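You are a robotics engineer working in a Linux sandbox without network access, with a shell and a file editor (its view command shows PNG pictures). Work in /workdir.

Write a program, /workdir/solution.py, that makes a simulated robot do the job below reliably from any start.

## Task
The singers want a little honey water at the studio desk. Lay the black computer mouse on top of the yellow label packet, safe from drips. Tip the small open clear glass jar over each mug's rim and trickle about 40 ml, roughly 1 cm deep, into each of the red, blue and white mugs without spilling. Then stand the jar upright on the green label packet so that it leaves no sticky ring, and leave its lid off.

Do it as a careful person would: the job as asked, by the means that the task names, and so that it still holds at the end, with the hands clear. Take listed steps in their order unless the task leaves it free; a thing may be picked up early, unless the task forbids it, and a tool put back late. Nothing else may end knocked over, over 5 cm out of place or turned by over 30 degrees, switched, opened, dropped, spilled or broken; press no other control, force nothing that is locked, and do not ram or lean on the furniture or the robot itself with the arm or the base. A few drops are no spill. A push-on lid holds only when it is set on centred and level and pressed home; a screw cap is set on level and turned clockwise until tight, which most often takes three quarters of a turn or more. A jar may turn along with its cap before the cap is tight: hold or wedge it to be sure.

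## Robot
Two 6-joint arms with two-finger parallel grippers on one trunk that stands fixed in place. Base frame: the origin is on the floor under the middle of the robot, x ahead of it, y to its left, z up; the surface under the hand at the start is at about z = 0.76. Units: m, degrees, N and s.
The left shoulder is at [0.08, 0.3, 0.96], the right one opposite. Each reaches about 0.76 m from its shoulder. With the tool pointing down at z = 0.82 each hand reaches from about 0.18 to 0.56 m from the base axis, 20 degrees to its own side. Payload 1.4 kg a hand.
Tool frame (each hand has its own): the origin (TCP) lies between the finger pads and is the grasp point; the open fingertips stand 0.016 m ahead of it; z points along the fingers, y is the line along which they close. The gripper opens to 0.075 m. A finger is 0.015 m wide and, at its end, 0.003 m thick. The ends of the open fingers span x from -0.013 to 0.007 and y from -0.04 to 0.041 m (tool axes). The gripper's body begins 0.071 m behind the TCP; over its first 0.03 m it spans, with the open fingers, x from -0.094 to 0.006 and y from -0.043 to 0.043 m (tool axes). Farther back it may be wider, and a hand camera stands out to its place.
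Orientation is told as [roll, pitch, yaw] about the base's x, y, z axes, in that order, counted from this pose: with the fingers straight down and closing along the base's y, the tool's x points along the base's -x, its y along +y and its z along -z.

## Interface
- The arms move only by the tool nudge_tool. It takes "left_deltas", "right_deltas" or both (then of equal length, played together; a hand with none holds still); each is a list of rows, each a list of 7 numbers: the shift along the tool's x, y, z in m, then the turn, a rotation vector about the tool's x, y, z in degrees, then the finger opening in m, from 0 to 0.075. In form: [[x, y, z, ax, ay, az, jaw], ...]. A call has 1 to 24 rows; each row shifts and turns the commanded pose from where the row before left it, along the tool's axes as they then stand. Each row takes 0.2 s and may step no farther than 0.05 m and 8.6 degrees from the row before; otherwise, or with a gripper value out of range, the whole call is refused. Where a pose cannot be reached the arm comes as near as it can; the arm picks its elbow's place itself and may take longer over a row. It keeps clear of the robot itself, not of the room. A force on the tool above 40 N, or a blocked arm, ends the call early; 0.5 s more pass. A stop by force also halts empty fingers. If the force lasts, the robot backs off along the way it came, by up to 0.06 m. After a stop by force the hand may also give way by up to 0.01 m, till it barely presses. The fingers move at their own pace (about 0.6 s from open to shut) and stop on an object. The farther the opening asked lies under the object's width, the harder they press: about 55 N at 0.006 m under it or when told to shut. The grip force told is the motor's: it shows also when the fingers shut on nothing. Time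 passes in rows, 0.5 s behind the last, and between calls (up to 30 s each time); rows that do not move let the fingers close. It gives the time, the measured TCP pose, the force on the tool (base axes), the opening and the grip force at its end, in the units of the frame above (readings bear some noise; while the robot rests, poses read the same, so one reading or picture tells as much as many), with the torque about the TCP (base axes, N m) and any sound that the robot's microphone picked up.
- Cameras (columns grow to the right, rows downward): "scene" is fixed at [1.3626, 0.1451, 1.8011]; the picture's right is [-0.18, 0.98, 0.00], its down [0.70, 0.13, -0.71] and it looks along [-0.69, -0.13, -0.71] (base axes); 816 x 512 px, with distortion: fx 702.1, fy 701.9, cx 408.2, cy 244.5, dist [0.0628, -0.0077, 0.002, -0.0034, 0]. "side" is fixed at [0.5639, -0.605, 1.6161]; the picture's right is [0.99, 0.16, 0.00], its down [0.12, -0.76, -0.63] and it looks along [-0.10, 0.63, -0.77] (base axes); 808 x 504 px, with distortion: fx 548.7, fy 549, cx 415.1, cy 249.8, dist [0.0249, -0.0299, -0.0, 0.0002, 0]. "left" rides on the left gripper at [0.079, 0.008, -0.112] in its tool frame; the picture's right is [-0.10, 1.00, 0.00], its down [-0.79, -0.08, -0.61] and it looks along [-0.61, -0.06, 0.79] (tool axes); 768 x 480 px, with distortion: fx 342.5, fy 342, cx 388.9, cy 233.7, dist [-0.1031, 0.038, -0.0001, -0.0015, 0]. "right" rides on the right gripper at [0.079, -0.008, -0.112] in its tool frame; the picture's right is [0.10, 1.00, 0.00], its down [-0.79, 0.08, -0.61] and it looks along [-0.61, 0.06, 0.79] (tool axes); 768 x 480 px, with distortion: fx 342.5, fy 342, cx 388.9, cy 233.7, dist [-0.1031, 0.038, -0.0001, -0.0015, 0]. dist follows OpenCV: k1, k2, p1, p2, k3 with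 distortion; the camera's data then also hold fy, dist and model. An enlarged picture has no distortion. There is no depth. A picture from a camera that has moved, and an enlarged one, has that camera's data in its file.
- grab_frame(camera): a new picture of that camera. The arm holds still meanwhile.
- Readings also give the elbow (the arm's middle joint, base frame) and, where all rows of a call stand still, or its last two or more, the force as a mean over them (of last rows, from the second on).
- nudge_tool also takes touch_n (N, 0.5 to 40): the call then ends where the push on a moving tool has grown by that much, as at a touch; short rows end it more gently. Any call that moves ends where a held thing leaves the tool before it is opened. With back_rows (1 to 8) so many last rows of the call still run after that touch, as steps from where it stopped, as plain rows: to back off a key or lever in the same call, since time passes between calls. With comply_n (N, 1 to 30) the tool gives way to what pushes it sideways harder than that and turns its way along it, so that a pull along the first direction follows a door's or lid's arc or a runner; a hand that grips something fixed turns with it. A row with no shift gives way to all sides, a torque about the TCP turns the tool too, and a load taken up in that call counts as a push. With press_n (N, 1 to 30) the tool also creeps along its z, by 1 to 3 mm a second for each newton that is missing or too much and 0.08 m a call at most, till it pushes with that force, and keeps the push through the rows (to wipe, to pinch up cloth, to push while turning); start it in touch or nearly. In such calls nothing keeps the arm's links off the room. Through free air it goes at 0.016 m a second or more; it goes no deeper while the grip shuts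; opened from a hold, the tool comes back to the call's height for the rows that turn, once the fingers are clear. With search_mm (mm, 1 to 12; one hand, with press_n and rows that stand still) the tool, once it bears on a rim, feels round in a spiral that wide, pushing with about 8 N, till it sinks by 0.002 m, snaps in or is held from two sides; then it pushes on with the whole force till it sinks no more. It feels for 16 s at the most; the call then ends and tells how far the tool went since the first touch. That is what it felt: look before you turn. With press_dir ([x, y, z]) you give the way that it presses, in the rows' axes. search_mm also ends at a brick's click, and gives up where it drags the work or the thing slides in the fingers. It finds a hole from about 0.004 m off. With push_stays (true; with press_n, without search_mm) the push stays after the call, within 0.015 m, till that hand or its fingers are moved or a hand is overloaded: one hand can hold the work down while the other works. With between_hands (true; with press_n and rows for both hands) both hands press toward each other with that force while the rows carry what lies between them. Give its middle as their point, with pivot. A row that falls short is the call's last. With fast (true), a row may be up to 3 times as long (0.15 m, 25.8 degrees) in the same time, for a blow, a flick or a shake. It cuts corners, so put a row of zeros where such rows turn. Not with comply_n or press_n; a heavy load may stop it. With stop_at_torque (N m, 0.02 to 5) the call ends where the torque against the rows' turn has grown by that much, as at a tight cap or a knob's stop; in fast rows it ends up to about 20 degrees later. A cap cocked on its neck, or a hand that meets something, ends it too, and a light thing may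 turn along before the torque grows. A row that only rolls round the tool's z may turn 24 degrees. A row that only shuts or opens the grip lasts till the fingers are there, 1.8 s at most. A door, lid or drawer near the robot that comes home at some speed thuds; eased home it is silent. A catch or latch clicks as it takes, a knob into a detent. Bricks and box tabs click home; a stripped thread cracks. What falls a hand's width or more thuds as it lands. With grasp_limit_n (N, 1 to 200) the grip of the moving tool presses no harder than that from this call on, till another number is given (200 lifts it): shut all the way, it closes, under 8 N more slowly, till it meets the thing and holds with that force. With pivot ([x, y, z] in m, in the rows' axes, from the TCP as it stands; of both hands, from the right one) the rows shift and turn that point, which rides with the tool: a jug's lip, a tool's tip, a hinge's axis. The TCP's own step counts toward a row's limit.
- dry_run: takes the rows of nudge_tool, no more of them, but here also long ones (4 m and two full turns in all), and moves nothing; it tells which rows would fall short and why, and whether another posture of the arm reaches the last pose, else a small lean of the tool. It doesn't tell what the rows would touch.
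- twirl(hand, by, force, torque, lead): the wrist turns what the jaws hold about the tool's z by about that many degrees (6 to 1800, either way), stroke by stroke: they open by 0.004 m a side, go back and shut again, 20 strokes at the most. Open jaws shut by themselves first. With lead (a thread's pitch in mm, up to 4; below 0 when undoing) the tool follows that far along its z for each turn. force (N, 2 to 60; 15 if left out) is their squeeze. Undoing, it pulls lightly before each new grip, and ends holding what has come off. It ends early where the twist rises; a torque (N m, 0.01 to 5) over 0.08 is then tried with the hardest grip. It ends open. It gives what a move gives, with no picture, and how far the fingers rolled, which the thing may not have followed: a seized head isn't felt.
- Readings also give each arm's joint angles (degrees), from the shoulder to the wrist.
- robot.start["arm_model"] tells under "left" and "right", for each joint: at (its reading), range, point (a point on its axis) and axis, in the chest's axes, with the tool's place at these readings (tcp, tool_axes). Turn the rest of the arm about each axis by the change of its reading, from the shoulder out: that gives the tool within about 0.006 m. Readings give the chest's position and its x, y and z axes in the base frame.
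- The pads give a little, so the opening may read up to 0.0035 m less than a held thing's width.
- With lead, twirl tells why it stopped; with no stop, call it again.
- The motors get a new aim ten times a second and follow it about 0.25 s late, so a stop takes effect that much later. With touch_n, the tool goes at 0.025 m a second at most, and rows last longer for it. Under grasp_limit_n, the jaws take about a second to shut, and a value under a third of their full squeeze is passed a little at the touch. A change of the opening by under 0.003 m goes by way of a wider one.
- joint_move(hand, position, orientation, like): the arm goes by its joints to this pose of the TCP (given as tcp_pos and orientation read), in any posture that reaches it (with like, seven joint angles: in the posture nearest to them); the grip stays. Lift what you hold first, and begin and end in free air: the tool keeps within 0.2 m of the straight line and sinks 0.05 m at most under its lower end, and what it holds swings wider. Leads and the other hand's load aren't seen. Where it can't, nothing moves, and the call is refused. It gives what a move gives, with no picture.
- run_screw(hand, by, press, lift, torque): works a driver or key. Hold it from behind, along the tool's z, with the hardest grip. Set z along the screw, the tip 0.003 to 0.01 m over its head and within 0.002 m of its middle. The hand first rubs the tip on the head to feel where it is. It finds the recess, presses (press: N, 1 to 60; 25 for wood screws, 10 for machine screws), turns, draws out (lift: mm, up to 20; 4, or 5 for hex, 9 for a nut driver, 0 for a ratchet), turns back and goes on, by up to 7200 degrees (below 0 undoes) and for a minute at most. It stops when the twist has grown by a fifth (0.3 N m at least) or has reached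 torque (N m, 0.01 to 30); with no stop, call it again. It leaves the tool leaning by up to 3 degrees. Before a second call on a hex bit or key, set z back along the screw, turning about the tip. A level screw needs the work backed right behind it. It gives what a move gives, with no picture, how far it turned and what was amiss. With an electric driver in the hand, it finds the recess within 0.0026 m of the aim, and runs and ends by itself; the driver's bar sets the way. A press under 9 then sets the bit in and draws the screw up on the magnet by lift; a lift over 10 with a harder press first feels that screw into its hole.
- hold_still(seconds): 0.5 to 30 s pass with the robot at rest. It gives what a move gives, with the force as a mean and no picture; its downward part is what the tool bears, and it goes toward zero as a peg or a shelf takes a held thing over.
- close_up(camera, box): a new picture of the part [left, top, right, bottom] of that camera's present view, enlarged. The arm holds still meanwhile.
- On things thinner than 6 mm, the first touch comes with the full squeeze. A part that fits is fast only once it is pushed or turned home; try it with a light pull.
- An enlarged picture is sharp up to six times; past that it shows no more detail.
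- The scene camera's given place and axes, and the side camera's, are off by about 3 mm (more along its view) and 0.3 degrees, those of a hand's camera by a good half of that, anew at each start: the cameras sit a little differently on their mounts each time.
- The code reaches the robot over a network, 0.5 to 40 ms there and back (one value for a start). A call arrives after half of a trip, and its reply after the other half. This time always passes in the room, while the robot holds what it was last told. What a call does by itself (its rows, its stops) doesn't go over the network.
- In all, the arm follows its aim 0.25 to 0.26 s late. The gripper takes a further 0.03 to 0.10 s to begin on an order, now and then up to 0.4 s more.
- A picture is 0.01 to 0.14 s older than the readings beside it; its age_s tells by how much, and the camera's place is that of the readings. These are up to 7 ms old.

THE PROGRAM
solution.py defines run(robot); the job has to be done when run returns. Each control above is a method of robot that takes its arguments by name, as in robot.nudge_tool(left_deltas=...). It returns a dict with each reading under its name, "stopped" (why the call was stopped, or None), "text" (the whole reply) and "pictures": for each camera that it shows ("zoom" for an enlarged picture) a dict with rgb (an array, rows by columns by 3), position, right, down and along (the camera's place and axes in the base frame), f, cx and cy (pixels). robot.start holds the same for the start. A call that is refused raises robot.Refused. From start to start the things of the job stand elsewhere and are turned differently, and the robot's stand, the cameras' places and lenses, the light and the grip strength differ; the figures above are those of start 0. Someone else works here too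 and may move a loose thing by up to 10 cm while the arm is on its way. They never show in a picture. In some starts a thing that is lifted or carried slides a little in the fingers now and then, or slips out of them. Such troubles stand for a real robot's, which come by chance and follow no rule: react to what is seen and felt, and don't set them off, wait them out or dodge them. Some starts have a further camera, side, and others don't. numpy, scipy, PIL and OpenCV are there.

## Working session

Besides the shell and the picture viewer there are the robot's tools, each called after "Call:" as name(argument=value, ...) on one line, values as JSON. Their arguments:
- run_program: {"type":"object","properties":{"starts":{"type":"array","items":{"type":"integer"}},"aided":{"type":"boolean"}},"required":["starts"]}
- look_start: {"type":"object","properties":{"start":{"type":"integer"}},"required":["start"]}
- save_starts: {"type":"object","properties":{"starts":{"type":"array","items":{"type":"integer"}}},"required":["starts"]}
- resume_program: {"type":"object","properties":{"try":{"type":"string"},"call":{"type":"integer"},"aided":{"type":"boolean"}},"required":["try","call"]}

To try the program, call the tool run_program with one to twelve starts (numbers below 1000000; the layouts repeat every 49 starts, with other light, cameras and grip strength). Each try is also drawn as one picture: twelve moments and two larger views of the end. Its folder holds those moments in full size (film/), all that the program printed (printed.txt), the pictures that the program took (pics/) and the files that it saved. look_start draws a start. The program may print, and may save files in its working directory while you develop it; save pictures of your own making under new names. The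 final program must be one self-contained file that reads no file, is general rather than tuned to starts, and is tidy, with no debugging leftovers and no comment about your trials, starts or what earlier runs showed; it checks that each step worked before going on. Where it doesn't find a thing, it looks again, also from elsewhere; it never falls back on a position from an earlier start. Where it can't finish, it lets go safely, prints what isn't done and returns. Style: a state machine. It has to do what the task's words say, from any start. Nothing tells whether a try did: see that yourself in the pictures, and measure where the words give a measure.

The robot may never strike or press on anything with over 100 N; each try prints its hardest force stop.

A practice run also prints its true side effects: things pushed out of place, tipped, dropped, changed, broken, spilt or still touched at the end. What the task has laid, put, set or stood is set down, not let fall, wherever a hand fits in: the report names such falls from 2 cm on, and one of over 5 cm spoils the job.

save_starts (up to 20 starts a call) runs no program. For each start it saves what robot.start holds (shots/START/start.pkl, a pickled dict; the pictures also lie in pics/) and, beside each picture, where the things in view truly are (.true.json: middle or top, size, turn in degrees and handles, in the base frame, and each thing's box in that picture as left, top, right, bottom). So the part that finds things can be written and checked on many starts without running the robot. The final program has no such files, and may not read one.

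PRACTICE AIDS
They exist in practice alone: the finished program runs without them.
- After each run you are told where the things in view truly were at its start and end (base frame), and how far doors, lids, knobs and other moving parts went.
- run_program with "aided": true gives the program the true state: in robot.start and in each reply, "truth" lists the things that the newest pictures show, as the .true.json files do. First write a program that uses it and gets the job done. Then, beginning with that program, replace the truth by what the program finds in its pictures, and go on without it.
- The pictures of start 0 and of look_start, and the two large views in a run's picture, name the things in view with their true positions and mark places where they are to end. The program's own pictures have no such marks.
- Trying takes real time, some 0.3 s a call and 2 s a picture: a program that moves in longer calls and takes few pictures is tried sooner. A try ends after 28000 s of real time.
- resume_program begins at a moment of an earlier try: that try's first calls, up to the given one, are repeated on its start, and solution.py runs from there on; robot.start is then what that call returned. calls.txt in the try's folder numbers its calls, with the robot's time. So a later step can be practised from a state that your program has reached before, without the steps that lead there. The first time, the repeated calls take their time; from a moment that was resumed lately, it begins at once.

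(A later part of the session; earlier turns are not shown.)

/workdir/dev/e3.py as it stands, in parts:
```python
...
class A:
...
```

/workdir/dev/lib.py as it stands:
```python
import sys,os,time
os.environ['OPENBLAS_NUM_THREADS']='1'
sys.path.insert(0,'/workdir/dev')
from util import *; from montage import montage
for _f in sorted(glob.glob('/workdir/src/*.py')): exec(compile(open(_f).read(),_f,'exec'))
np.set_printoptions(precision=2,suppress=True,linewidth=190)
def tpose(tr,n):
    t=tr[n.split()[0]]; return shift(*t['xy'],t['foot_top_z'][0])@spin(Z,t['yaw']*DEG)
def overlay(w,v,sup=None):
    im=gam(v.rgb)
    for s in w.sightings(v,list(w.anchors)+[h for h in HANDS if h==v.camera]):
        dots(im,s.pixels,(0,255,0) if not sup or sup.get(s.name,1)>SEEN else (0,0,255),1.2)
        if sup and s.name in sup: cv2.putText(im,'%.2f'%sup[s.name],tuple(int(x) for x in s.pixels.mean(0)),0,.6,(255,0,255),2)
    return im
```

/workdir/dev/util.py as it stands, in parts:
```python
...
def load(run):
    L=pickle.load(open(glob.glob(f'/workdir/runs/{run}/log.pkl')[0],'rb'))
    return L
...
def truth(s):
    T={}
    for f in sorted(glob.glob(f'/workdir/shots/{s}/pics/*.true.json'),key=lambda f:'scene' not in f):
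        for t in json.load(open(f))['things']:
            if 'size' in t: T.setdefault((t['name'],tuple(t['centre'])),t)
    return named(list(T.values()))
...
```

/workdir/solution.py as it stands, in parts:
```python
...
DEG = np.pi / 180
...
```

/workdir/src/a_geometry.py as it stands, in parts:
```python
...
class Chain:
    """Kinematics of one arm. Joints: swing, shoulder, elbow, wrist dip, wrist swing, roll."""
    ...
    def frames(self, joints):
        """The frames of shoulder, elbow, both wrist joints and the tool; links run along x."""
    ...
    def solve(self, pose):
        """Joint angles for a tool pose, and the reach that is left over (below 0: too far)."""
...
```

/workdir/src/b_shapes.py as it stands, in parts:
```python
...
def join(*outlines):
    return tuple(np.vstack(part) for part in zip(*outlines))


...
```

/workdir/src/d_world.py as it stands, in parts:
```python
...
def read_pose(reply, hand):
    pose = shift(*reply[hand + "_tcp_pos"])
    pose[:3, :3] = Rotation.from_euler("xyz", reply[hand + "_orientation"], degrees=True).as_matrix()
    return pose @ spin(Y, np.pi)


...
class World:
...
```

View /workdir/start0/pics/000_scene.png

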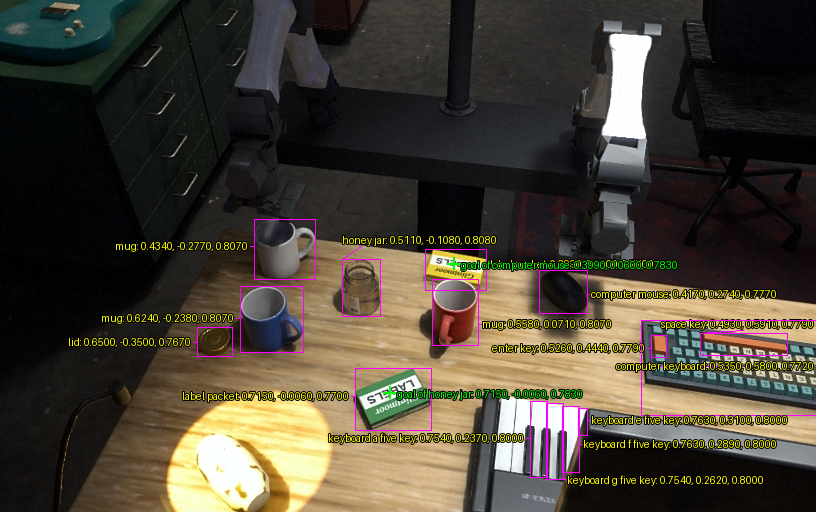

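View /workdir/out/005_start8.png

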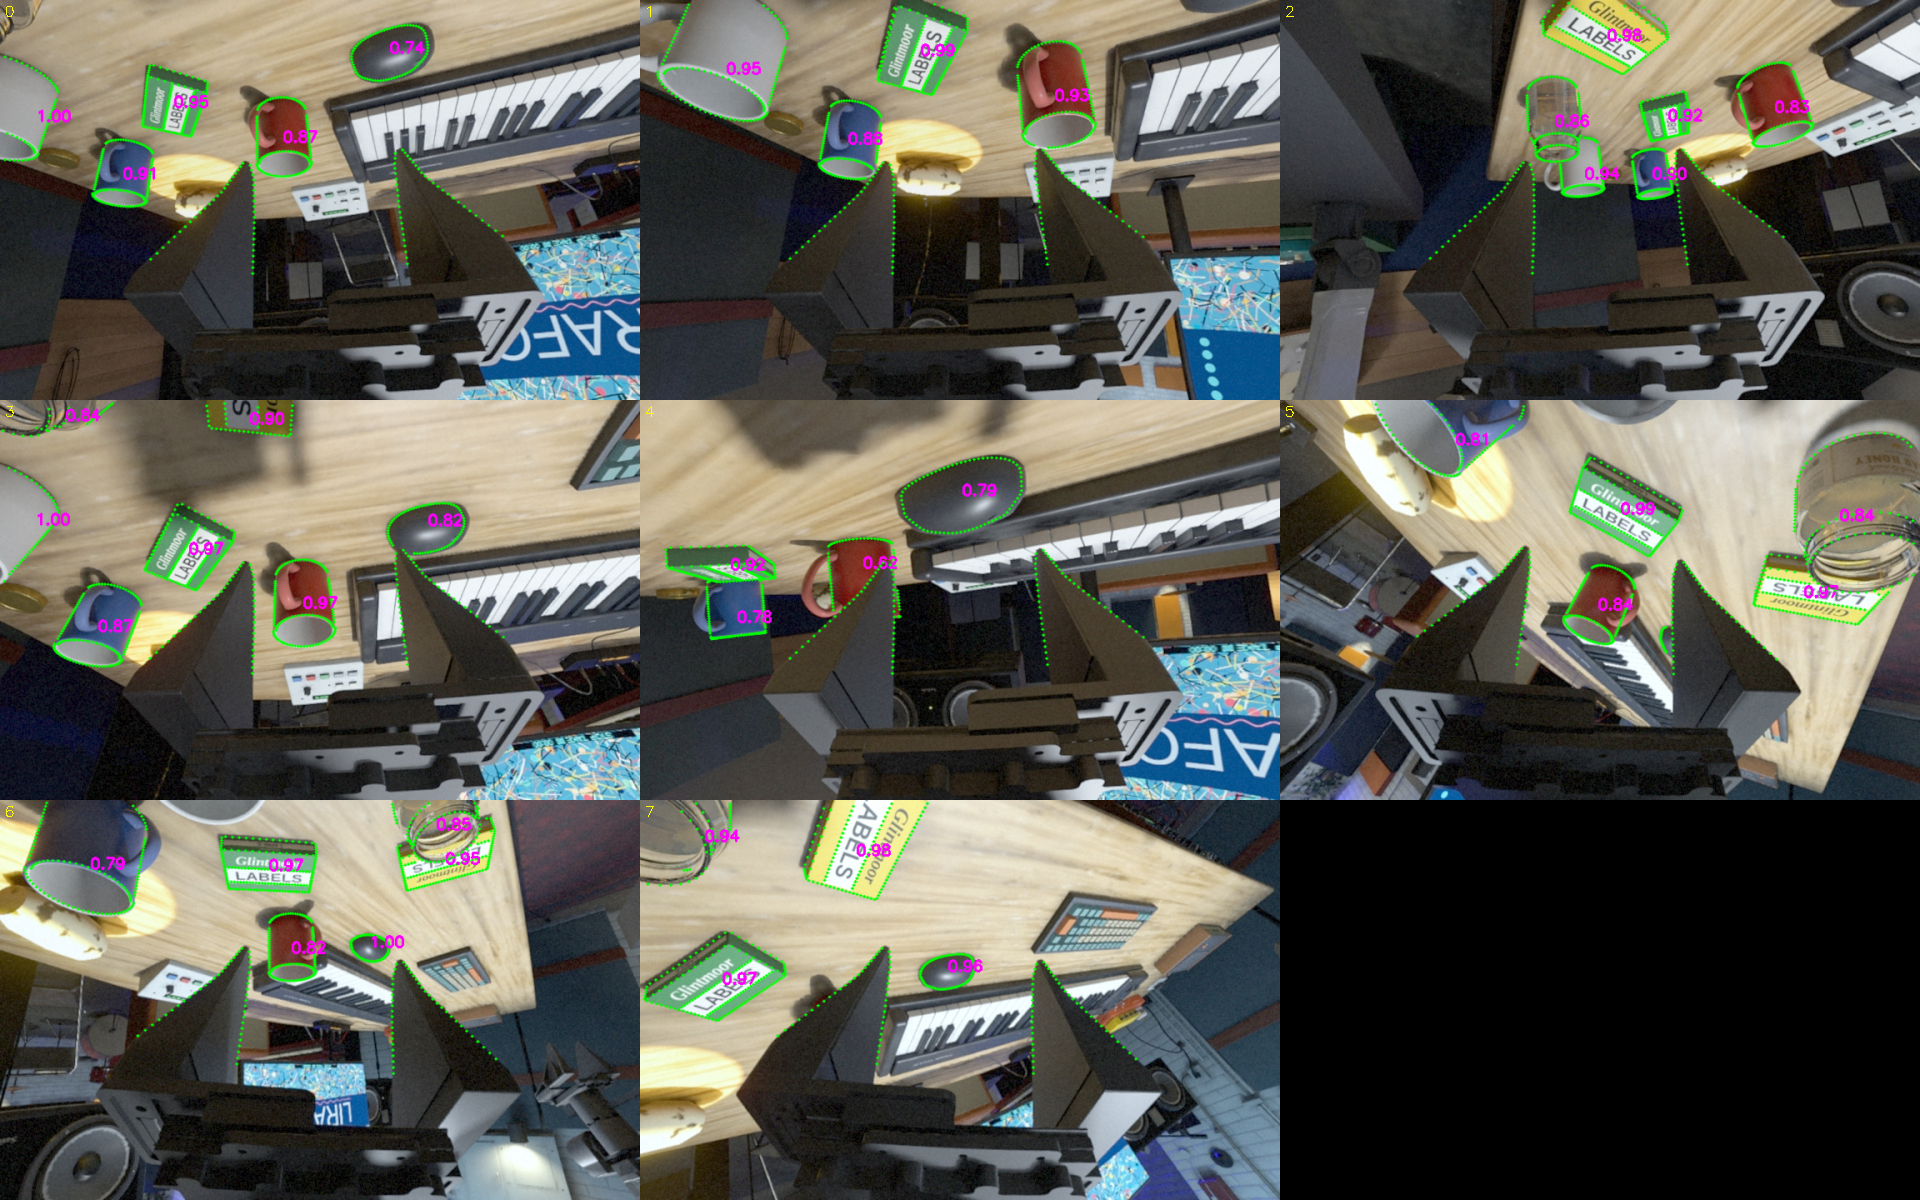

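```bash
cd /workdir && cat dev/tab.py dev/proj.py; cat > dev/tab2.py <<'E'
from lib import *
for s in range(36):
    tr=truth(s)
    print(s,' '.join('%s(%.2f,%.2f,%d)'%(k[0],*tr[k]['xy'],tr[k]['yaw']) for k in('mouse','yellow','jar','red','blue','white','green')), 'lid',np.round(tr['lid']['xy'],2) if 'lid' in tr else None)
st=pickle.load(open('shots/0/start.pkl','rb')); w=World(st)
for h in HANDS: print(w.chains[h].foot,w.chains[h].lengths,w.chains[h].wrist,(w.chains[h].limits/DEG).T)
print(json.load(open(glob.glob('shots/0/pics/*scene*.true.json')[0])))
E
python3 dev/tab2.py
```

```text
import json,glob,pickle,sys,os
for s in sorted(int(x) for x in os.listdir('shots')):
    if len(sys.argv)>1 and not int(sys.argv[1])<=s<=int(sys.argv[2]): continue
    T={}
    for f in glob.glob(f'shots/{s}/pics/*.true.json'):
        for t in json.load(open(f))['things']:
            if 'size' in t: T[(t['name'],tuple(t['centre']))]=t
    st=pickle.load(open(f'shots/{s}/start.pkl','rb'))
    print(s,st['pictures']['scene']['position'],st['pictures']['scene']['f'],st['pictures'].get('side',{}).get('position'),st['left_tcp_pos'],st['chest position'])
    print('   ',' | '.join(f"{t['name'][-5:]} {t['centre'][0]:.2f},{t['centre'][1]:.2f} {t['yaw']:.0f}" for k,t in sorted(T.items())))
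    print('   ',set((t['name'][-5:],*t['size'],t['foot_top_z'][0]) for k,t in sorted(T.items()) if t['name'] not in('lid','computer keyboard')))
def project(c,P):
    d=np.atleast_2d(P)-c['position']; z=d@c['along']; x=d@c['right']/z; y=d@c['down']/z
    if 'dist' in c and c['dist'] is not None:
        k1,k2,p1,p2,k3=c['dist']; r2=x*x+y*y; g=1+r2*(k1+r2*(k2+r2*k3))
        x,y=x*g+2*p1*x*y+p2*(r2+2*x*x),y*g+p1*(r2+2*y*y)+2*p2*x*y
    return np.stack([c['f']*x+c['cx'],c.get('fy',c['f'])*y+c['cy']],-1)
def zoom(robot,cam,P,half):
    c=robot.start['pictures'][cam]; u,v=project(c,np.array(P))[0]; s=half*c['f']/((np.array(P)-c['position'])@c['along'])
    H,W=c['rgb'].shape[:2]
    box=[int(max(0,u-s)),int(max(0,v-s)),int(min(W,u+s)),int(min(H,v+s))]
    try: return robot.close_up(camera=cam,box=box)
    except robot.Refused as e: print('refused',e)
0 m(0.42,0.27,-49) y(0.40,0.06,-94) j(0.51,-0.11,4) r(0.54,0.07,-8) b(0.62,-0.26,74) w(0.44,-0.29,121) g(0.71,-0.01,-54) lid [ 0.65 -0.35]
1 m(0.59,0.08,2) y(0.46,0.09,-158) j(0.40,-0.09,-176) r(0.68,0.05,92) b(0.65,-0.23,-179) w(0.52,-0.33,-12) g(0.59,-0.07,-3) lid [ 0.65 -0.35]
2 m(0.42,0.25,59) y(0.46,0.11,-3) j(0.40,-0.04,166) r(0.67,0.10,-50) b(0.64,-0.18,161) w(0.45,-0.27,-4) g(0.54,-0.07,172) lid [ 0.6 -0.3]
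3 m(0.47,0.20,-170) y(0.41,0.06,-177) j(0.42,-0.04,12) r(0.62,0.07,-80) b(0.71,-0.17,-95) w(0.43,-0.21,5) g(0.61,-0.07,9) lid [ 0.65 -0.35]
4 m(0.56,0.31,-104) y(0.38,0.12,-16) j(0.41,-0.05,-115) r(0.62,0.13,-166) b(0.55,-0.16,105) w(0.45,-0.29,-2) g(0.60,-0.01,-8) lid [ 0.6 -0.3]
5 m(0.61,0.22,-96) y(0.39,0.15,74) j(0.51,0.08,-178) r(0.72,0.06,101) b(0.57,-0.16,21) w(0.46,-0.14,-122) g(0.59,-0.01,0) lid [ 0.65 -0.3 ]
6 m(0.53,0.21,113) y(0.38,0.07,-93) j(0.45,-0.09,162) r(0.71,0.04,93) b(0.60,-0.12,-85) w(0.40,-0.28,71) g(0.58,0.04,-99) lid [ 0.65 -0.35]
7 m(0.41,0.21,89) y(0.45,0.09,138) j(0.37,-0.06,-99) r(0.68,0.07,-178) b(0.64,-0.15,1) w(0.48,-0.17,-85) g(0.58,-0.05,-4) lid [ 0.6  -0.35]
8 m(0.59,0.24,4) y(0.38,0.08,-16) j(0.36,-0.05,-33) r(0.65,0.07,-170) b(0.64,-0.22,154) w(0.46,-0.21,-145) g(0.56,-0.06,132) lid [ 0.6  -0.35]
9 m(0.48,0.29,-87) y(0.40,0.14,168) j(0.45,-0.03,-139) r(0.55,0.14,-63) b(0.66,-0.11,-32) w(0.39,-0.16,166) g(0.55,-0.10,-84) lid [ 0.6 -0.3]
10 m(0.55,0.24,-128) y(0.47,0.09,178) j(0.41,-0.06,24) r(0.71,0.03,85) b(0.62,-0.18,10) w(0.42,-0.29,-175) g(0.59,0.05,95) lid [ 0.65 -0.35]
11 m(0.48,0.22,-66) y(0.36,0.07,43) j(0.34,-0.11,-132) r(0.57,0.05,164) b(0.60,-0.25,15) w(0.45,-0.26,-142) g(0.57,-0.06,23) lid [ 0.6  -0.35]
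12 m(0.34,0.53,19) y(0.29,0.28,73) j(0.40,0.18,-95) r(0.50,0.42,117) b(0.61,0.23,97) w(0.53,0.07,87) g(0.41,0.35,131) lid None
13 m(0.16,0.51,122) y(0.25,0.39,-40) j(0.34,0.28,-150) r(0.37,0.51,141) b(0.60,0.34,-34) w(0.55,0.07,162) g(0.48,0.37,41) lid None
14 m(0.51,0.19,-9) y(0.54,0.07,169) j(0.47,-0.03,44) r(0.70,0.07,-33) b(0.65,-0.25,5) w(0.50,-0.29,-121) g(0.59,-0.06,0) lid [ 0.65 -0.35]
15 m(0.62,0.28,8) y(0.43,0.05,99) j(0.57,0.00,140) r(0.77,-0.03,-67) b(0.76,-0.27,-4) w(0.57,-0.37,-70) g(0.60,-0.21,-78) lid [ 0.7 -0.4]
16 m(0.53,0.31,-144) y(0.42,0.12,-32) j(0.46,-0.05,124) r(0.62,0.10,-129) b(0.63,-0.21,-65) w(0.49,-0.18,-140) g(0.59,-0.06,0) lid [ 0.65 -0.35]
17 m(0.53,0.22,86) y(0.52,0.13,-178) j(0.45,0.00,-130) r(0.77,0.07,-97) b(0.68,-0.12,-5) w(0.59,-0.28,171) g(0.64,-0.01,0) lid [ 0.7 -0.3]
18 m(0.59,0.25,41) y(0.38,0.07,95) j(0.41,-0.10,-37) r(0.71,0.01,-8) b(0.66,-0.23,41) w(0.47,-0.26,-132) g(0.59,0.00,98) lid [ 0.65 -0.35]
19 m(0.68,0.20,-142) y(0.43,0.02,-88) j(0.57,0.05,92) r(0.70,0.08,178) b(0.71,-0.25,154) w(0.51,-0.29,-160) g(0.64,-0.06,0) lid [ 0.7  -0.35]
20 m(0.52,0.22,-95) y(0.47,0.03,47) j(0.42,-0.11,72) r(0.65,0.02,-174) b(0.72,-0.18,-93) w(0.56,-0.37,-168) g(0.60,-0.13,-110) lid [ 0.65 -0.4 ]
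21 m(0.66,0.29,117) y(0.51,0.13,174) j(0.57,-0.02,-67) r(0.65,0.11,-31) b(0.76,-0.15,-46) w(0.54,-0.23,-109) g(0.70,-0.02,177) lid [ 0.7 -0.3]
22 m(0.44,0.34,-128) y(0.40,0.12,153) j(0.55,0.12,59) r(0.70,0.11,153) b(0.65,-0.14,104) w(0.46,-0.28,-159) g(0.59,-0.01,0) lid [ 0.65 -0.3 ]
23 m(0.56,0.29,97) y(0.38,0.15,-90) j(0.39,0.02,41) r(0.67,0.03,39) b(0.67,-0.14,89) w(0.44,-0.30,179) g(0.55,0.04,-104) lid [ 0.6 -0.3]
24 m(0.41,0.15,0) y(0.41,0.04,-174) j(0.46,-0.15,-36) r(0.55,0.05,87) b(0.68,-0.25,46) w(0.50,-0.30,-172) g(0.70,-0.07,35) lid [ 0.65 -0.4 ]
25 m(0.53,0.16,-172) y(0.41,0.05,-73) j(0.44,-0.14,-3) r(0.61,-0.03,179) b(0.72,-0.16,-3) w(0.49,-0.29,-176) g(0.60,-0.14,-3) lid [ 0.65 -0.4 ]
26 m(0.56,0.28,142) y(0.39,0.19,82) j(0.45,0.05,117) r(0.71,0.13,-86) b(0.62,-0.13,-180) w(0.48,-0.23,-143) g(0.59,0.04,0) lid [ 0.65 -0.25]
27 m(0.53,0.22,-47) y(0.36,0.16,-174) j(0.36,0.03,47) r(0.60,-0.04,-11) b(0.61,-0.19,53) w(0.41,-0.18,-16) g(0.48,0.05,169) lid [ 0.6 -0.3]
28 m(0.57,0.23,-177) y(0.40,0.09,111) j(0.55,0.09,75) r(0.68,0.09,3) b(0.71,-0.05,-80) w(0.43,-0.11,162) g(0.55,-0.04,-103) lid [ 0.65 -0.3 ]
29 m(0.50,0.19,98) y(0.42,0.04,-112) j(0.42,-0.15,107) r(0.67,0.01,168) b(0.67,-0.25,2) w(0.50,-0.29,-170) g(0.53,-0.03,-82) lid [ 0.65 -0.4 ]
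30 m(0.62,0.23,21) y(0.45,0.11,152) j(0.41,-0.11,-135) r(0.60,0.06,15) b(0.64,-0.22,-165) w(0.50,-0.35,13) g(0.61,-0.06,22) lid [ 0.65 -0.35]
31 m(0.57,0.25,138) y(0.45,0.03,12) j(0.41,-0.16,92) r(0.64,-0.01,12) b(0.72,-0.14,-77) w(0.46,-0.38,140) g(0.61,-0.20,-85) lid [ 0.65 -0.4 ]
32 m(0.56,0.25,-38) y(0.46,0.06,179) j(0.40,-0.10,-94) r(0.62,0.04,102) b(0.67,-0.31,89) w(0.44,-0.26,58) g(0.66,-0.14,93) lid [ 0.65 -0.4 ]
33 m(0.54,0.28,-152) y(0.41,0.10,98) j(0.52,-0.06,15) r(0.53,0.12,-81) b(0.73,-0.17,-96) w(0.45,-0.26,20) g(0.71,-0.01,15) lid [ 0.65 -0.35]
34 m(0.60,0.10,-80) y(0.44,-0.01,107) j(0.56,-0.05,173) r(0.70,0.00,0) b(0.73,-0.26,107) w(0.52,-0.21,11) g(0.69,-0.11,-19) lid [ 0.7 -0.4]
35 m(0.57,0.28,-10) y(0.40,0.11,-12) j(0.46,-0.02,-54) r(0.69,0.07,-15) b(0.61,-0.18,13) w(0.43,-0.23,42) g(0.68,-0.06,165) lid [ 0.65 -0.35]
[0.06 0.3  0.96] [0.02 0.26 0.25 0.07] [-0.04  0.   -0.17] [[-148.   -178.    -11.76  -74.23  -88.   -118.  ]
 [ 173.     28.    161.24  101.77   88.    118.  ]]
[ 0.06 -0.3   0.96] [0.02 0.26 0.25 0.07] [-0.04 -0.   -0.17] [[-148.   -178.01  -11.75  -74.24  -88.   -118.  ]
 [ 173.     27.99  161.25  101.76   88.    118.  ]]
{'time_s': 0.0, 'things': [{'name': 'computer mouse', 'centre': [0.417, 0.274, 0.777], 'size': [0.066, 0.097, 0.035], 'yaw': -49.0, 'tilt': 0, 'foot_top_z': [0.76, 0.795], 'box': [539, 270, 587, 313]}, {'name': 'label packet', 'centre': [0.399, 0.06, 0.77], 'size': [0.11, 0.07, 0.02], 'yaw': -94.0, 'tilt': 0, 'foot_top_z': [0.76, 0.78], 'box': [425, 249, 486, 290]}, {'name': 'honey jar', 'centre': [0.511, -0.108, 0.808], 'size': [0.07, 0.07, 0.096], 'yaw': 4.0, 'tilt': 0, 'foot_top_z': [0.76, 0.856], 'box': [342, 259, 380, 316]}, {'name': 'mug', 'centre': [0.558, 0.071, 0.807], 'size': [0.116, 0.078, 0.095], 'yaw': -8.0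, 'tilt': 0, 'foot_top_z': [0.76, 0.855], 'handles': [[0.611, 0.064, 0.815]], 'box': [432, 279, 478, 345]}, {'name': 'mug', 'centre': [0.624, -0.238, 0.807], 'size': [0.116, 0.078, 0.095], 'yaw': 74.0, 'tilt': 0, 'foot_top_z': [0.76, 0.855], 'handles': [[0.639, -0.186, 0.815]], 'box': [240, 286, 303, 352]}, {'name': 'mug', 'centre': [0.434, -0.277, 0.807], 'size': [0.116, 0.078, 0.095], 'yaw': 121.0, 'tilt': 0, 'foot_top_z': [0.76, 0.855], 'handles': [[0.406, -0.231, 0.815]], 'box': [254, 219, 315, 279]}, {'name': 'label packet', 'centre': [0.715, -0.006, 0.77], 'size': [0.11, 0.07, 0.02], 'yaw': -54.0, 'tilt': 0, 'foot_top_z': [0.76, 0.78], 'box': [355, 368, 431, 430]}, {'name': 'enter key', 'centre': [0.526, 0.444, 0.779], 'handles': [[0.526, 0.444, 0.785]], 'moves': 'slides', 'axis': [0.0, 0.0, -1.0], 'now': -0.0, 'shut_open': [0.0, 0.002], 'box': [651, 335, 666, 357]}, {'name': 'lid', 'centre': [0.65, -0.35, 0.767], 'size': [0.06, 0.059, 0.014], 'yaw': -90.0, 'tilt': 0, 'foot_top_z': [0.76, 0.774], 'box': [197, 327, 232, 356]}, {'name': 'space key', 'centre': [0.493, 0.591, 0.779], 'handles': [[0.493, 0.591, 0.785]], 'moves': 'slides', 'axis': [0.0, 0.0, -1.0], 'now': -0.0, 'shut_open': [0.0, 0.002], 'box': [700, 333, 787, 355]}, {'name': 'computer keyboard', 'centre': [0.535, 0.58, 0.772], 'size': [0.324, 0.132, 0.024], 'yaw': -90.0, 'tilt': 0, 'foot_top_z': [0.76, 0.784], 'box': [641, 320, 842, 415]}, {'name': 'keyboard d five key', 'centre': [0.754, 0.337, 0.8], 'handles': [[0.723, 0.337, 0.807]], 'moves': 'turns', 'axis': [0.0, -1.0, 0.0], 'pivot': [0.915, 0.35, 0.797], 'now': -0.0, 'shut_open': [0.0, 2.0]}, {'name': 'keyboard g five key', 'centre': [0.754, 0.262, 0.8], 'handles': [[0.723, 0.262, 0.807]], 'moves': 'turns', 'axis': [0.0, -1.0, 0.0], 'pivot': [0.915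, 0.275, 0.797], 'now': -0.0, 'shut_open': [0.0, 2.0], 'box': [546, 403, 563, 479]}, {'name': 'keyboard a five key', 'centre': [0.754, 0.237, 0.8], 'handles': [[0.723, 0.237, 0.807]], 'moves': 'turns', 'axis': [0.0, -1.0, 0.0], 'pivot': [0.915, 0.25, 0.797], 'now': -0.0, 'shut_open': [0.0, 2.0], 'box': [530, 401, 547, 477]}, {'name': 'keyboard e five key', 'centre': [0.763, 0.31, 0.8], 'handles': [[0.723, 0.312, 0.807]], 'moves': 'turns', 'axis': [0.0, -1.0, 0.0], 'pivot': [0.915, 0.325, 0.797], 'now': -0.0, 'shut_open': [0.0, 2.0], 'box': [578, 408, 587, 435]}, {'name': 'keyboard f five key', 'centre': [0.763, 0.289, 0.8], 'handles': [[0.723, 0.287, 0.807]], 'moves': 'turns', 'axis': [0.0, -1.0, 0.0], 'pivot': [0.915, 0.3, 0.797], 'now': -0.0, 'shut_open': [0.0, 2.0], 'box': [562, 406, 579, 472]}]}
```

```bash
cd /workdir && cat > dev/t4.py <<'E'
from lib import *
for run in ('005_start8','005_start20'):
    L=load(run); st=L[0][2]
    for h in HANDS:
        c=Chain(st['arm_model'][h],np.array(st['chest position'])); prev=c.solve(read_pose(st,h))[0]; D=[]
        for n,k,r in L[1:]:
            if n=='nudge_tool' and h+'_deltas' in k and 'cmd' in r:
                q=c.solve(read_pose(r,h))[0]; qc=c.solve(r['cmd'])[0]
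                F=c.frames(q); P=F[3][:3,3]; rad=np.array([np.cos(q[0]),np.sin(q[0]),0])
                lev=[0]+[(P-f[:3,3])@rad for f in F[:3]]+[0,0]
                D.append((q-qc,q-prev,lev)); prev=q
        D=np.array(D); print(run,h)
        for j in range(6):
            m=np.abs(D[:,1,j])>2*DEG; A=np.c_[np.ones(m.sum()),-np.sign(D[m,1,j]),D[m,2,j]-D[m,2,j].mean(),-np.sign(D[m,1,j])*(D[m,2,j]-D[m,2,j].mean())]
            x=np.linalg.lstsq(A,D[m,0,j]/DEG,rcond=None)[0]; print('  J',j+1,x,'rms %.2f'%np.std(D[m,0,j]/DEG-A@x))
print(L[5][2]['text'])
E
python3 dev/t4.py; python3 dev/t3.py 005_start8 | head -60
```

```text
005_start8 left
  J 1 [-0.09  0.19  0.    0.  ] rms 0.15
  J 2 [-0.18  0.67 -1.17  0.61] rms 0.14
  J 3 [0.5  0.54 0.34 9.18] rms 0.36
  J 4 [-0.2   0.4  -1.43  3.91] rms 0.31
  J 5 [0.07 0.27 0.   0.  ] rms 0.17
  J 6 [-0.    0.27  0.    0.  ] rms 0.19
005_start8 right
  J 1 [0.05 0.15 0.   0.  ] rms 0.15
  J 2 [0.1  0.58 0.26 0.9 ] rms 0.15
  J 3 [ 0.05  0.58  6.92 -9.26] rms 0.29
  J 4 [-0.02  0.54 -3.28  1.13] rms 0.20
  J 5 [-0.03  0.3   0.    0.  ] rms 0.20
  J 6 [0.01 0.27 0.   0.  ] rms 0.18
005_start20 left
  J 1 [0.02 0.21 0.   0.  ] rms 0.22
  J 2 [0.03 0.58 0.36 1.62] rms 0.21
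  J 3 [ 0.14  0.47 -0.26 -3.5 ] rms 0.42
  J 4 [0.06 0.41 3.79 1.18] rms 0.35
  J 5 [-0.02  0.38  0.    0.  ] rms 0.19
  J 6 [-0.02  0.26  0.    0.  ] rms 0.19
005_start20 right
  J 1 [0.1  0.23 0.   0.  ] rms 0.17
  J 2 [0.19 0.59 0.76 4.23] rms 0.18
  J 3 [ 0.07  0.39 15.97 -3.1 ] rms 0.22
  J 4 [ 0.    0.31  4.23 13.13] rms 0.28
  J 5 [-0.05  0.35  0.    0.  ] rms 0.20
  J 6 [0.17 0.33 0.   0.  ] rms 0.21
taken
22 l 0.5s 89979    15 dq [-2.3 -1.2  0.2  0.4  4.7 -1.4] d [-3.6 -1.8  6.8  2.9 -1.9  1.2] sd [1.9 1.5 0.3]
24 l 0.6s 9997998  15 dq [-2.4 -0.6 -0.5  0.5  4.1 -1.4] d [-0.8 -1.9  5.7  3.  -1.8  0.2] sd [1.2 1.2 0.2]
26 l 0.4s 99879    10 dq [-1.8 -0.5 -1.1  1.3  4.  -0.9] d [-0.7  0.8  8.4  2.5 -1.4  1.1] sd [1.3 1.3 0.3]
28 l 0.4s 99998    15 dq [-2.3 -0.  -0.8  0.5  4.4 -1. ] d [ 0.3 -1.4  5.1  2.1 -2.4  1. ] sd [1.3 1.1 0.2]
30 l 0.5s 99979    12 dq [-2.2 -0.2 -0.6  0.3  4.6 -0.8] d [-0.6 -3.8  2.6  3.  -2.   0.8] sd [1.1 0.9 0.2]
32 l 0.4s 89996     6 dq [-2.1 -0.  -0.8  0.4  4.9 -0.8] d [-1.2 -4.1  3.8  2.9 -2.3  1.1] sd [1.  0.7 0.2]
34 l 0.3s 9989      3 dq [-2.1  0.2 -0.9  0.6  5.1 -0.8] d [-0.8 -4.2  3.2  3.2 -2.2  1.3] sd [1.  0.7 0.2]
36 l 0.4s 8998      7 dq [-1.9  0.7 -1.1  0.4  4.6 -0.5] d [-0.1 -4.6 -0.8  2.5 -2.6  1. ] sd [0.8 0.9 0.2]
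38 l 0.6s 998988   13 dq [-2.1  0.7 -1.3  0.4  4.4 -0.9] d [ 1.1 -4.5  1.4  2.7 -2.8  0.2] sd [0.6 0.8 0.2]
40 l 0.5s 99889     6 dq [-2.3  0.4 -1.1  0.3  5.1 -1. ] d [ 1.9 -3.   2.3  2.8 -3.1  0.8] sd [0.7 0.9 0.2]
42 l 0.5s 99869     8 dq [-2.2 -0.6 -0.3  0.2  4.8 -0.6] d [-0.2 -2.8  4.6  3.2 -1.7  1.1] sd [1.  0.7 0.2]
44 l 0.8s 8899     10 dq [-1.9 -0.9 -0.1  0.3  4.4 -0.1] d [-0.1 -2.4  5.8  3.  -1.2  1.3] sd [1.4 1.1 0.2]
46 l 0.6s 899998   12 dq [-2.4 -0.8 -0.4  0.   5.1 -1.2] d [ 1.8  0.9  3.5  3.2 -2.1  1.2] sd [0.8 0.9 0.2]
48 l 0.6s 899978    7 dq [-2.6 -1.  -0.2  0.   4.9 -1.1] d [ 0.2 -0.3  4.2  3.  -2.   0.8] sd [0.8 0.9 0.2]
50 l 1.6s 898995    6 dq [-2.3  0.1 -0.7 -0.   4.6 -1.2] d [ 0.7 -3.8  5.5  3.  -2.9  0.2] sd [0.9 0.8 0.2]
52 l 0.5s 999897   10 dq [-2.2 -0.5 -0.5  0.1  4.7 -0.8] d [-0.8 -3.1  5.2  3.7 -1.8  0.4] sd [1.  0.9 0.2]
54 l 0.4s 9889     14 dq [-1.7 -0.8  0.1  0.2  4.5 -0.5] d [-1.7 -2.9  6.   3.6 -1.3  0.7] sd [1.1 1.2 0.2]
56 l 0.5s 98987     8 dq [-1.9 -0.1 -0.2 -0.1  4.6 -0.8] d [-1.4 -3.9  2.5  3.  -2.5  0.7] sd [0.7 0.6 0.2]
58 l 0.6s 9898998  12 dq [-2.1 -0.1 -0.2 -0.2  4.3 -0.9] d [ 0.  -4.2  2.   3.4 -2.3 -0.4] sd [0.6 0.7 0.2]
60 l 0.5s 98979    11 dq [-1.7 -0.2 -0.1 -0.2  3.7 -0.7] d [ 1.2 -1.4  2.4  3.3 -1.1 -0.1] sd [1.1 1.2 0.2]
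62 l 0.5s 99978     9 dq [-1.7 -0.6 -0.  -0.2  4.6 -0.4] d [-0.5 -1.8  7.3  3.3 -2.1  0.7] sd [0.9 1.  0.2]
65 l 0.5s 99998    10 dq [-1.8  0.1 -0.4 -0.1  4.2 -0.7] d [-0.7 -3.8  2.2  2.1 -3.   0.5] sd [0.8 0.7 0.2]
69 l 0.3s 78        4 dq [-1.8 -0.7  0.3 -0.   3.9 -1. ] d [-1.2 -3.7  4.5  1.7 -0.9  1.8] sd [1.6 0.9 0.3]
70 l 0.2s 9         3 dq [-1.8 -0.5  0.2 -0.1  3.8 -0.9] d [-0.5 -3.8  4.   1.6 -0.9  1.7] sd [1.4 0.8 0.3]
74 l 0.5s 9776      5 dq [-1.9 -0.5 -0.  -0.2  4.  -0.4] d [ 2.5 -4.3  2.2  2.5 -0.5  1.3] sd [1.4 0.9 0.2]
75 l 0.3s 9         6 dq [-2.  -0.2 -0.3 -0.2  3.9 -0.4] d [ 3.5 -4.7  1.6  2.4 -0.4  1.2] sd [1.3 0.8 0.2]
79 r 0.8s 9999989  19 dq [ 0.1  2.3 -1.8  2.8 -2.6 -2.1] d [ 2.6 -8.4 -5.2 -4.5  0.7  1.1] sd [0.8 1.  0.2]
81 r 0.7s 8799989  13 dq [ 0.8  2.2 -2.5  3.3 -2.7 -1.6] d [-0.8 -4.6 -2.5 -3.9  1.7  1.5] sd [0.7 0.9 0.2]
83 r 0.6s 788999    6 dq [-0.   2.5 -2.4  3.  -2.2 -2.1] d [ 2.8 -7.7 -1.4 -3.6  1.4  1.9] sd [0.7 0.9 0.2]
85 r 0.5s 89998    12 dq [ 0.3  2.3 -2.4  3.3 -2.4 -2.1] d [ 1.6 -5.7 -6.8 -4.4  1.1  0.7] sd [0.9 0.9 0.2]
87 r 0.5s 89988     9 dq [ 0.5  2.4 -2.8  3.7 -2.2 -2.3] d [ 0.7 -4.4 -4.6 -4.3  1.6  1.3] sd [0.7 0.6 0.2]
89 r 0.7s 988999   10 dq [ 1.   2.4 -2.5  3.5 -2.9 -1.7] d [-0.  -2.  -9.2 -4.   2.2  0.3] sd [0.7 0.6 0.2]
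91 r 0.6s 899979    8 dq [ 0.4  2.9 -2.3  3.  -2.6 -2. ] d [  3.5  -5.4 -10.4  -4.    1.8  -0.1] sd [0.7 0.5 0.2]
93 r 0.7s 8889998  15 dq [ 1.1  2.9 -1.9  2.3 -2.7 -1.5] d [  2.1  -1.8 -11.1  -3.2   2.6  -0.1] sd [0.7 0.5 0.2]
95 r 0.7s 9996978   9 dq [ 0.4  2.5 -1.9  2.8 -2.8 -1.9] d [ 1.5 -6.5 -7.5 -4.   1.3  0.6] sd [0.6 0.6 0.2]
97 r 0.7s 7899988  11 dq [ 0.8  2.4 -1.9  2.8 -2.6 -1.7] d [ 0.1 -3.9 -7.2 -3.6  1.8  0.9] sd [0.6 0.6 0.1]
99 r 0.6s 897998    8 dq [ 0.9  2.2 -2.4  3.3 -3.  -1.6] d [-0.  -3.4 -6.9 -3.8  1.5  0.7] sd [0.7 0.6 0.2]
101 r 0.7s 7889997  14 dq [ 1.4  2.1 -2.7  3.  -2.6 -0.6] d [ 0.9  3.  -6.9 -2.   2.6  1. ] sd [0.7 0.6 0.2]
103 r 0.7s 8988978  13 dq [ 0.8  2.4 -2.7  3.3 -2.5 -1.4] d [-0.1 -1.8 -7.2 -2.9  2.4  0.9] sd [0.7 0.7 0.1]
105 r 0.5s 97999    10 dq [ 0.9  2.2 -2.4  3.2 -2.5 -1.9] d [ 0.6  1.  -9.2 -3.4  2.2  0.8] sd [0.8 1.  0.2]
107 r 0.6s 78999    12 dq [ 0.2  2.2 -2.3  3.3 -2.5 -2.4] d [ 2.9 -5.6 -6.8 -4.8  0.2  0.8] sd [0.7 0.7 0.2]
109 r 0.4s 9789     10 dq [ 1.2  2.1 -2.9  3.9 -3.1 -1.8] d [-3.6 -1.6 -4.2 -4.1  2.1  1.4] sd [1.  1.  0.2]
111 r 0.5s 9999     11 dq [ 0.2  3.  -3.1  4.  -2.9 -2.5] d [  4.5  -6.6 -15.5  -5.   -0.3   0.8] sd [0.8 1.1 0.2]
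113 r 0.7s 999989   17 dq [-0.2  2.7 -2.4  3.5 -2.4 -2.8] d [  4.8  -8.1 -13.5  -5.6  -0.3   1.2] sd [0.8 1.1 0.2]
115 r 0.8s 998898   12 dq [ 0.8  2.2 -1.7  3.  -2.4 -1.8] d [-2.8 -5.5 -2.9 -4.3  2.6  1.1] sd [0.8 0.9 0.2]
117 r 0.7s 898999    9 dq [ 0.8  2.2 -1.9  3.1 -2.8 -1.6] d [-1.5 -5.6 -6.2 -4.5  2.1  0.5] sd [0.8 0.7 0.2]
119 r 0.8s 8979998  15 dq [ 1.   2.5 -1.3  2.4 -2.7 -1.7] d [-1.2 -4.9 -7.5 -4.4  2.3  0.4] sd [0.7 0.7 0.2]
121 r 0.6s 998899    8 dq [ 1.2  2.3 -2.2  3.3 -3.3 -1.8] d [  3.7   1.3 -11.4  -3.5   1.4  -0.1] sd [0.7 0.7 0.2]
scene [-0.47  0.4  -6.57  0.11  0.01  0.14]
right [ 0.89 -0.07  1.98 -0.04 -0.02  0.04]
left [ 0.16  0.91  1.52  0.03  0.03 -0.4 ]
side [ 1.69 -0.27 -3.66  0.07 -0.07  0.12]
```

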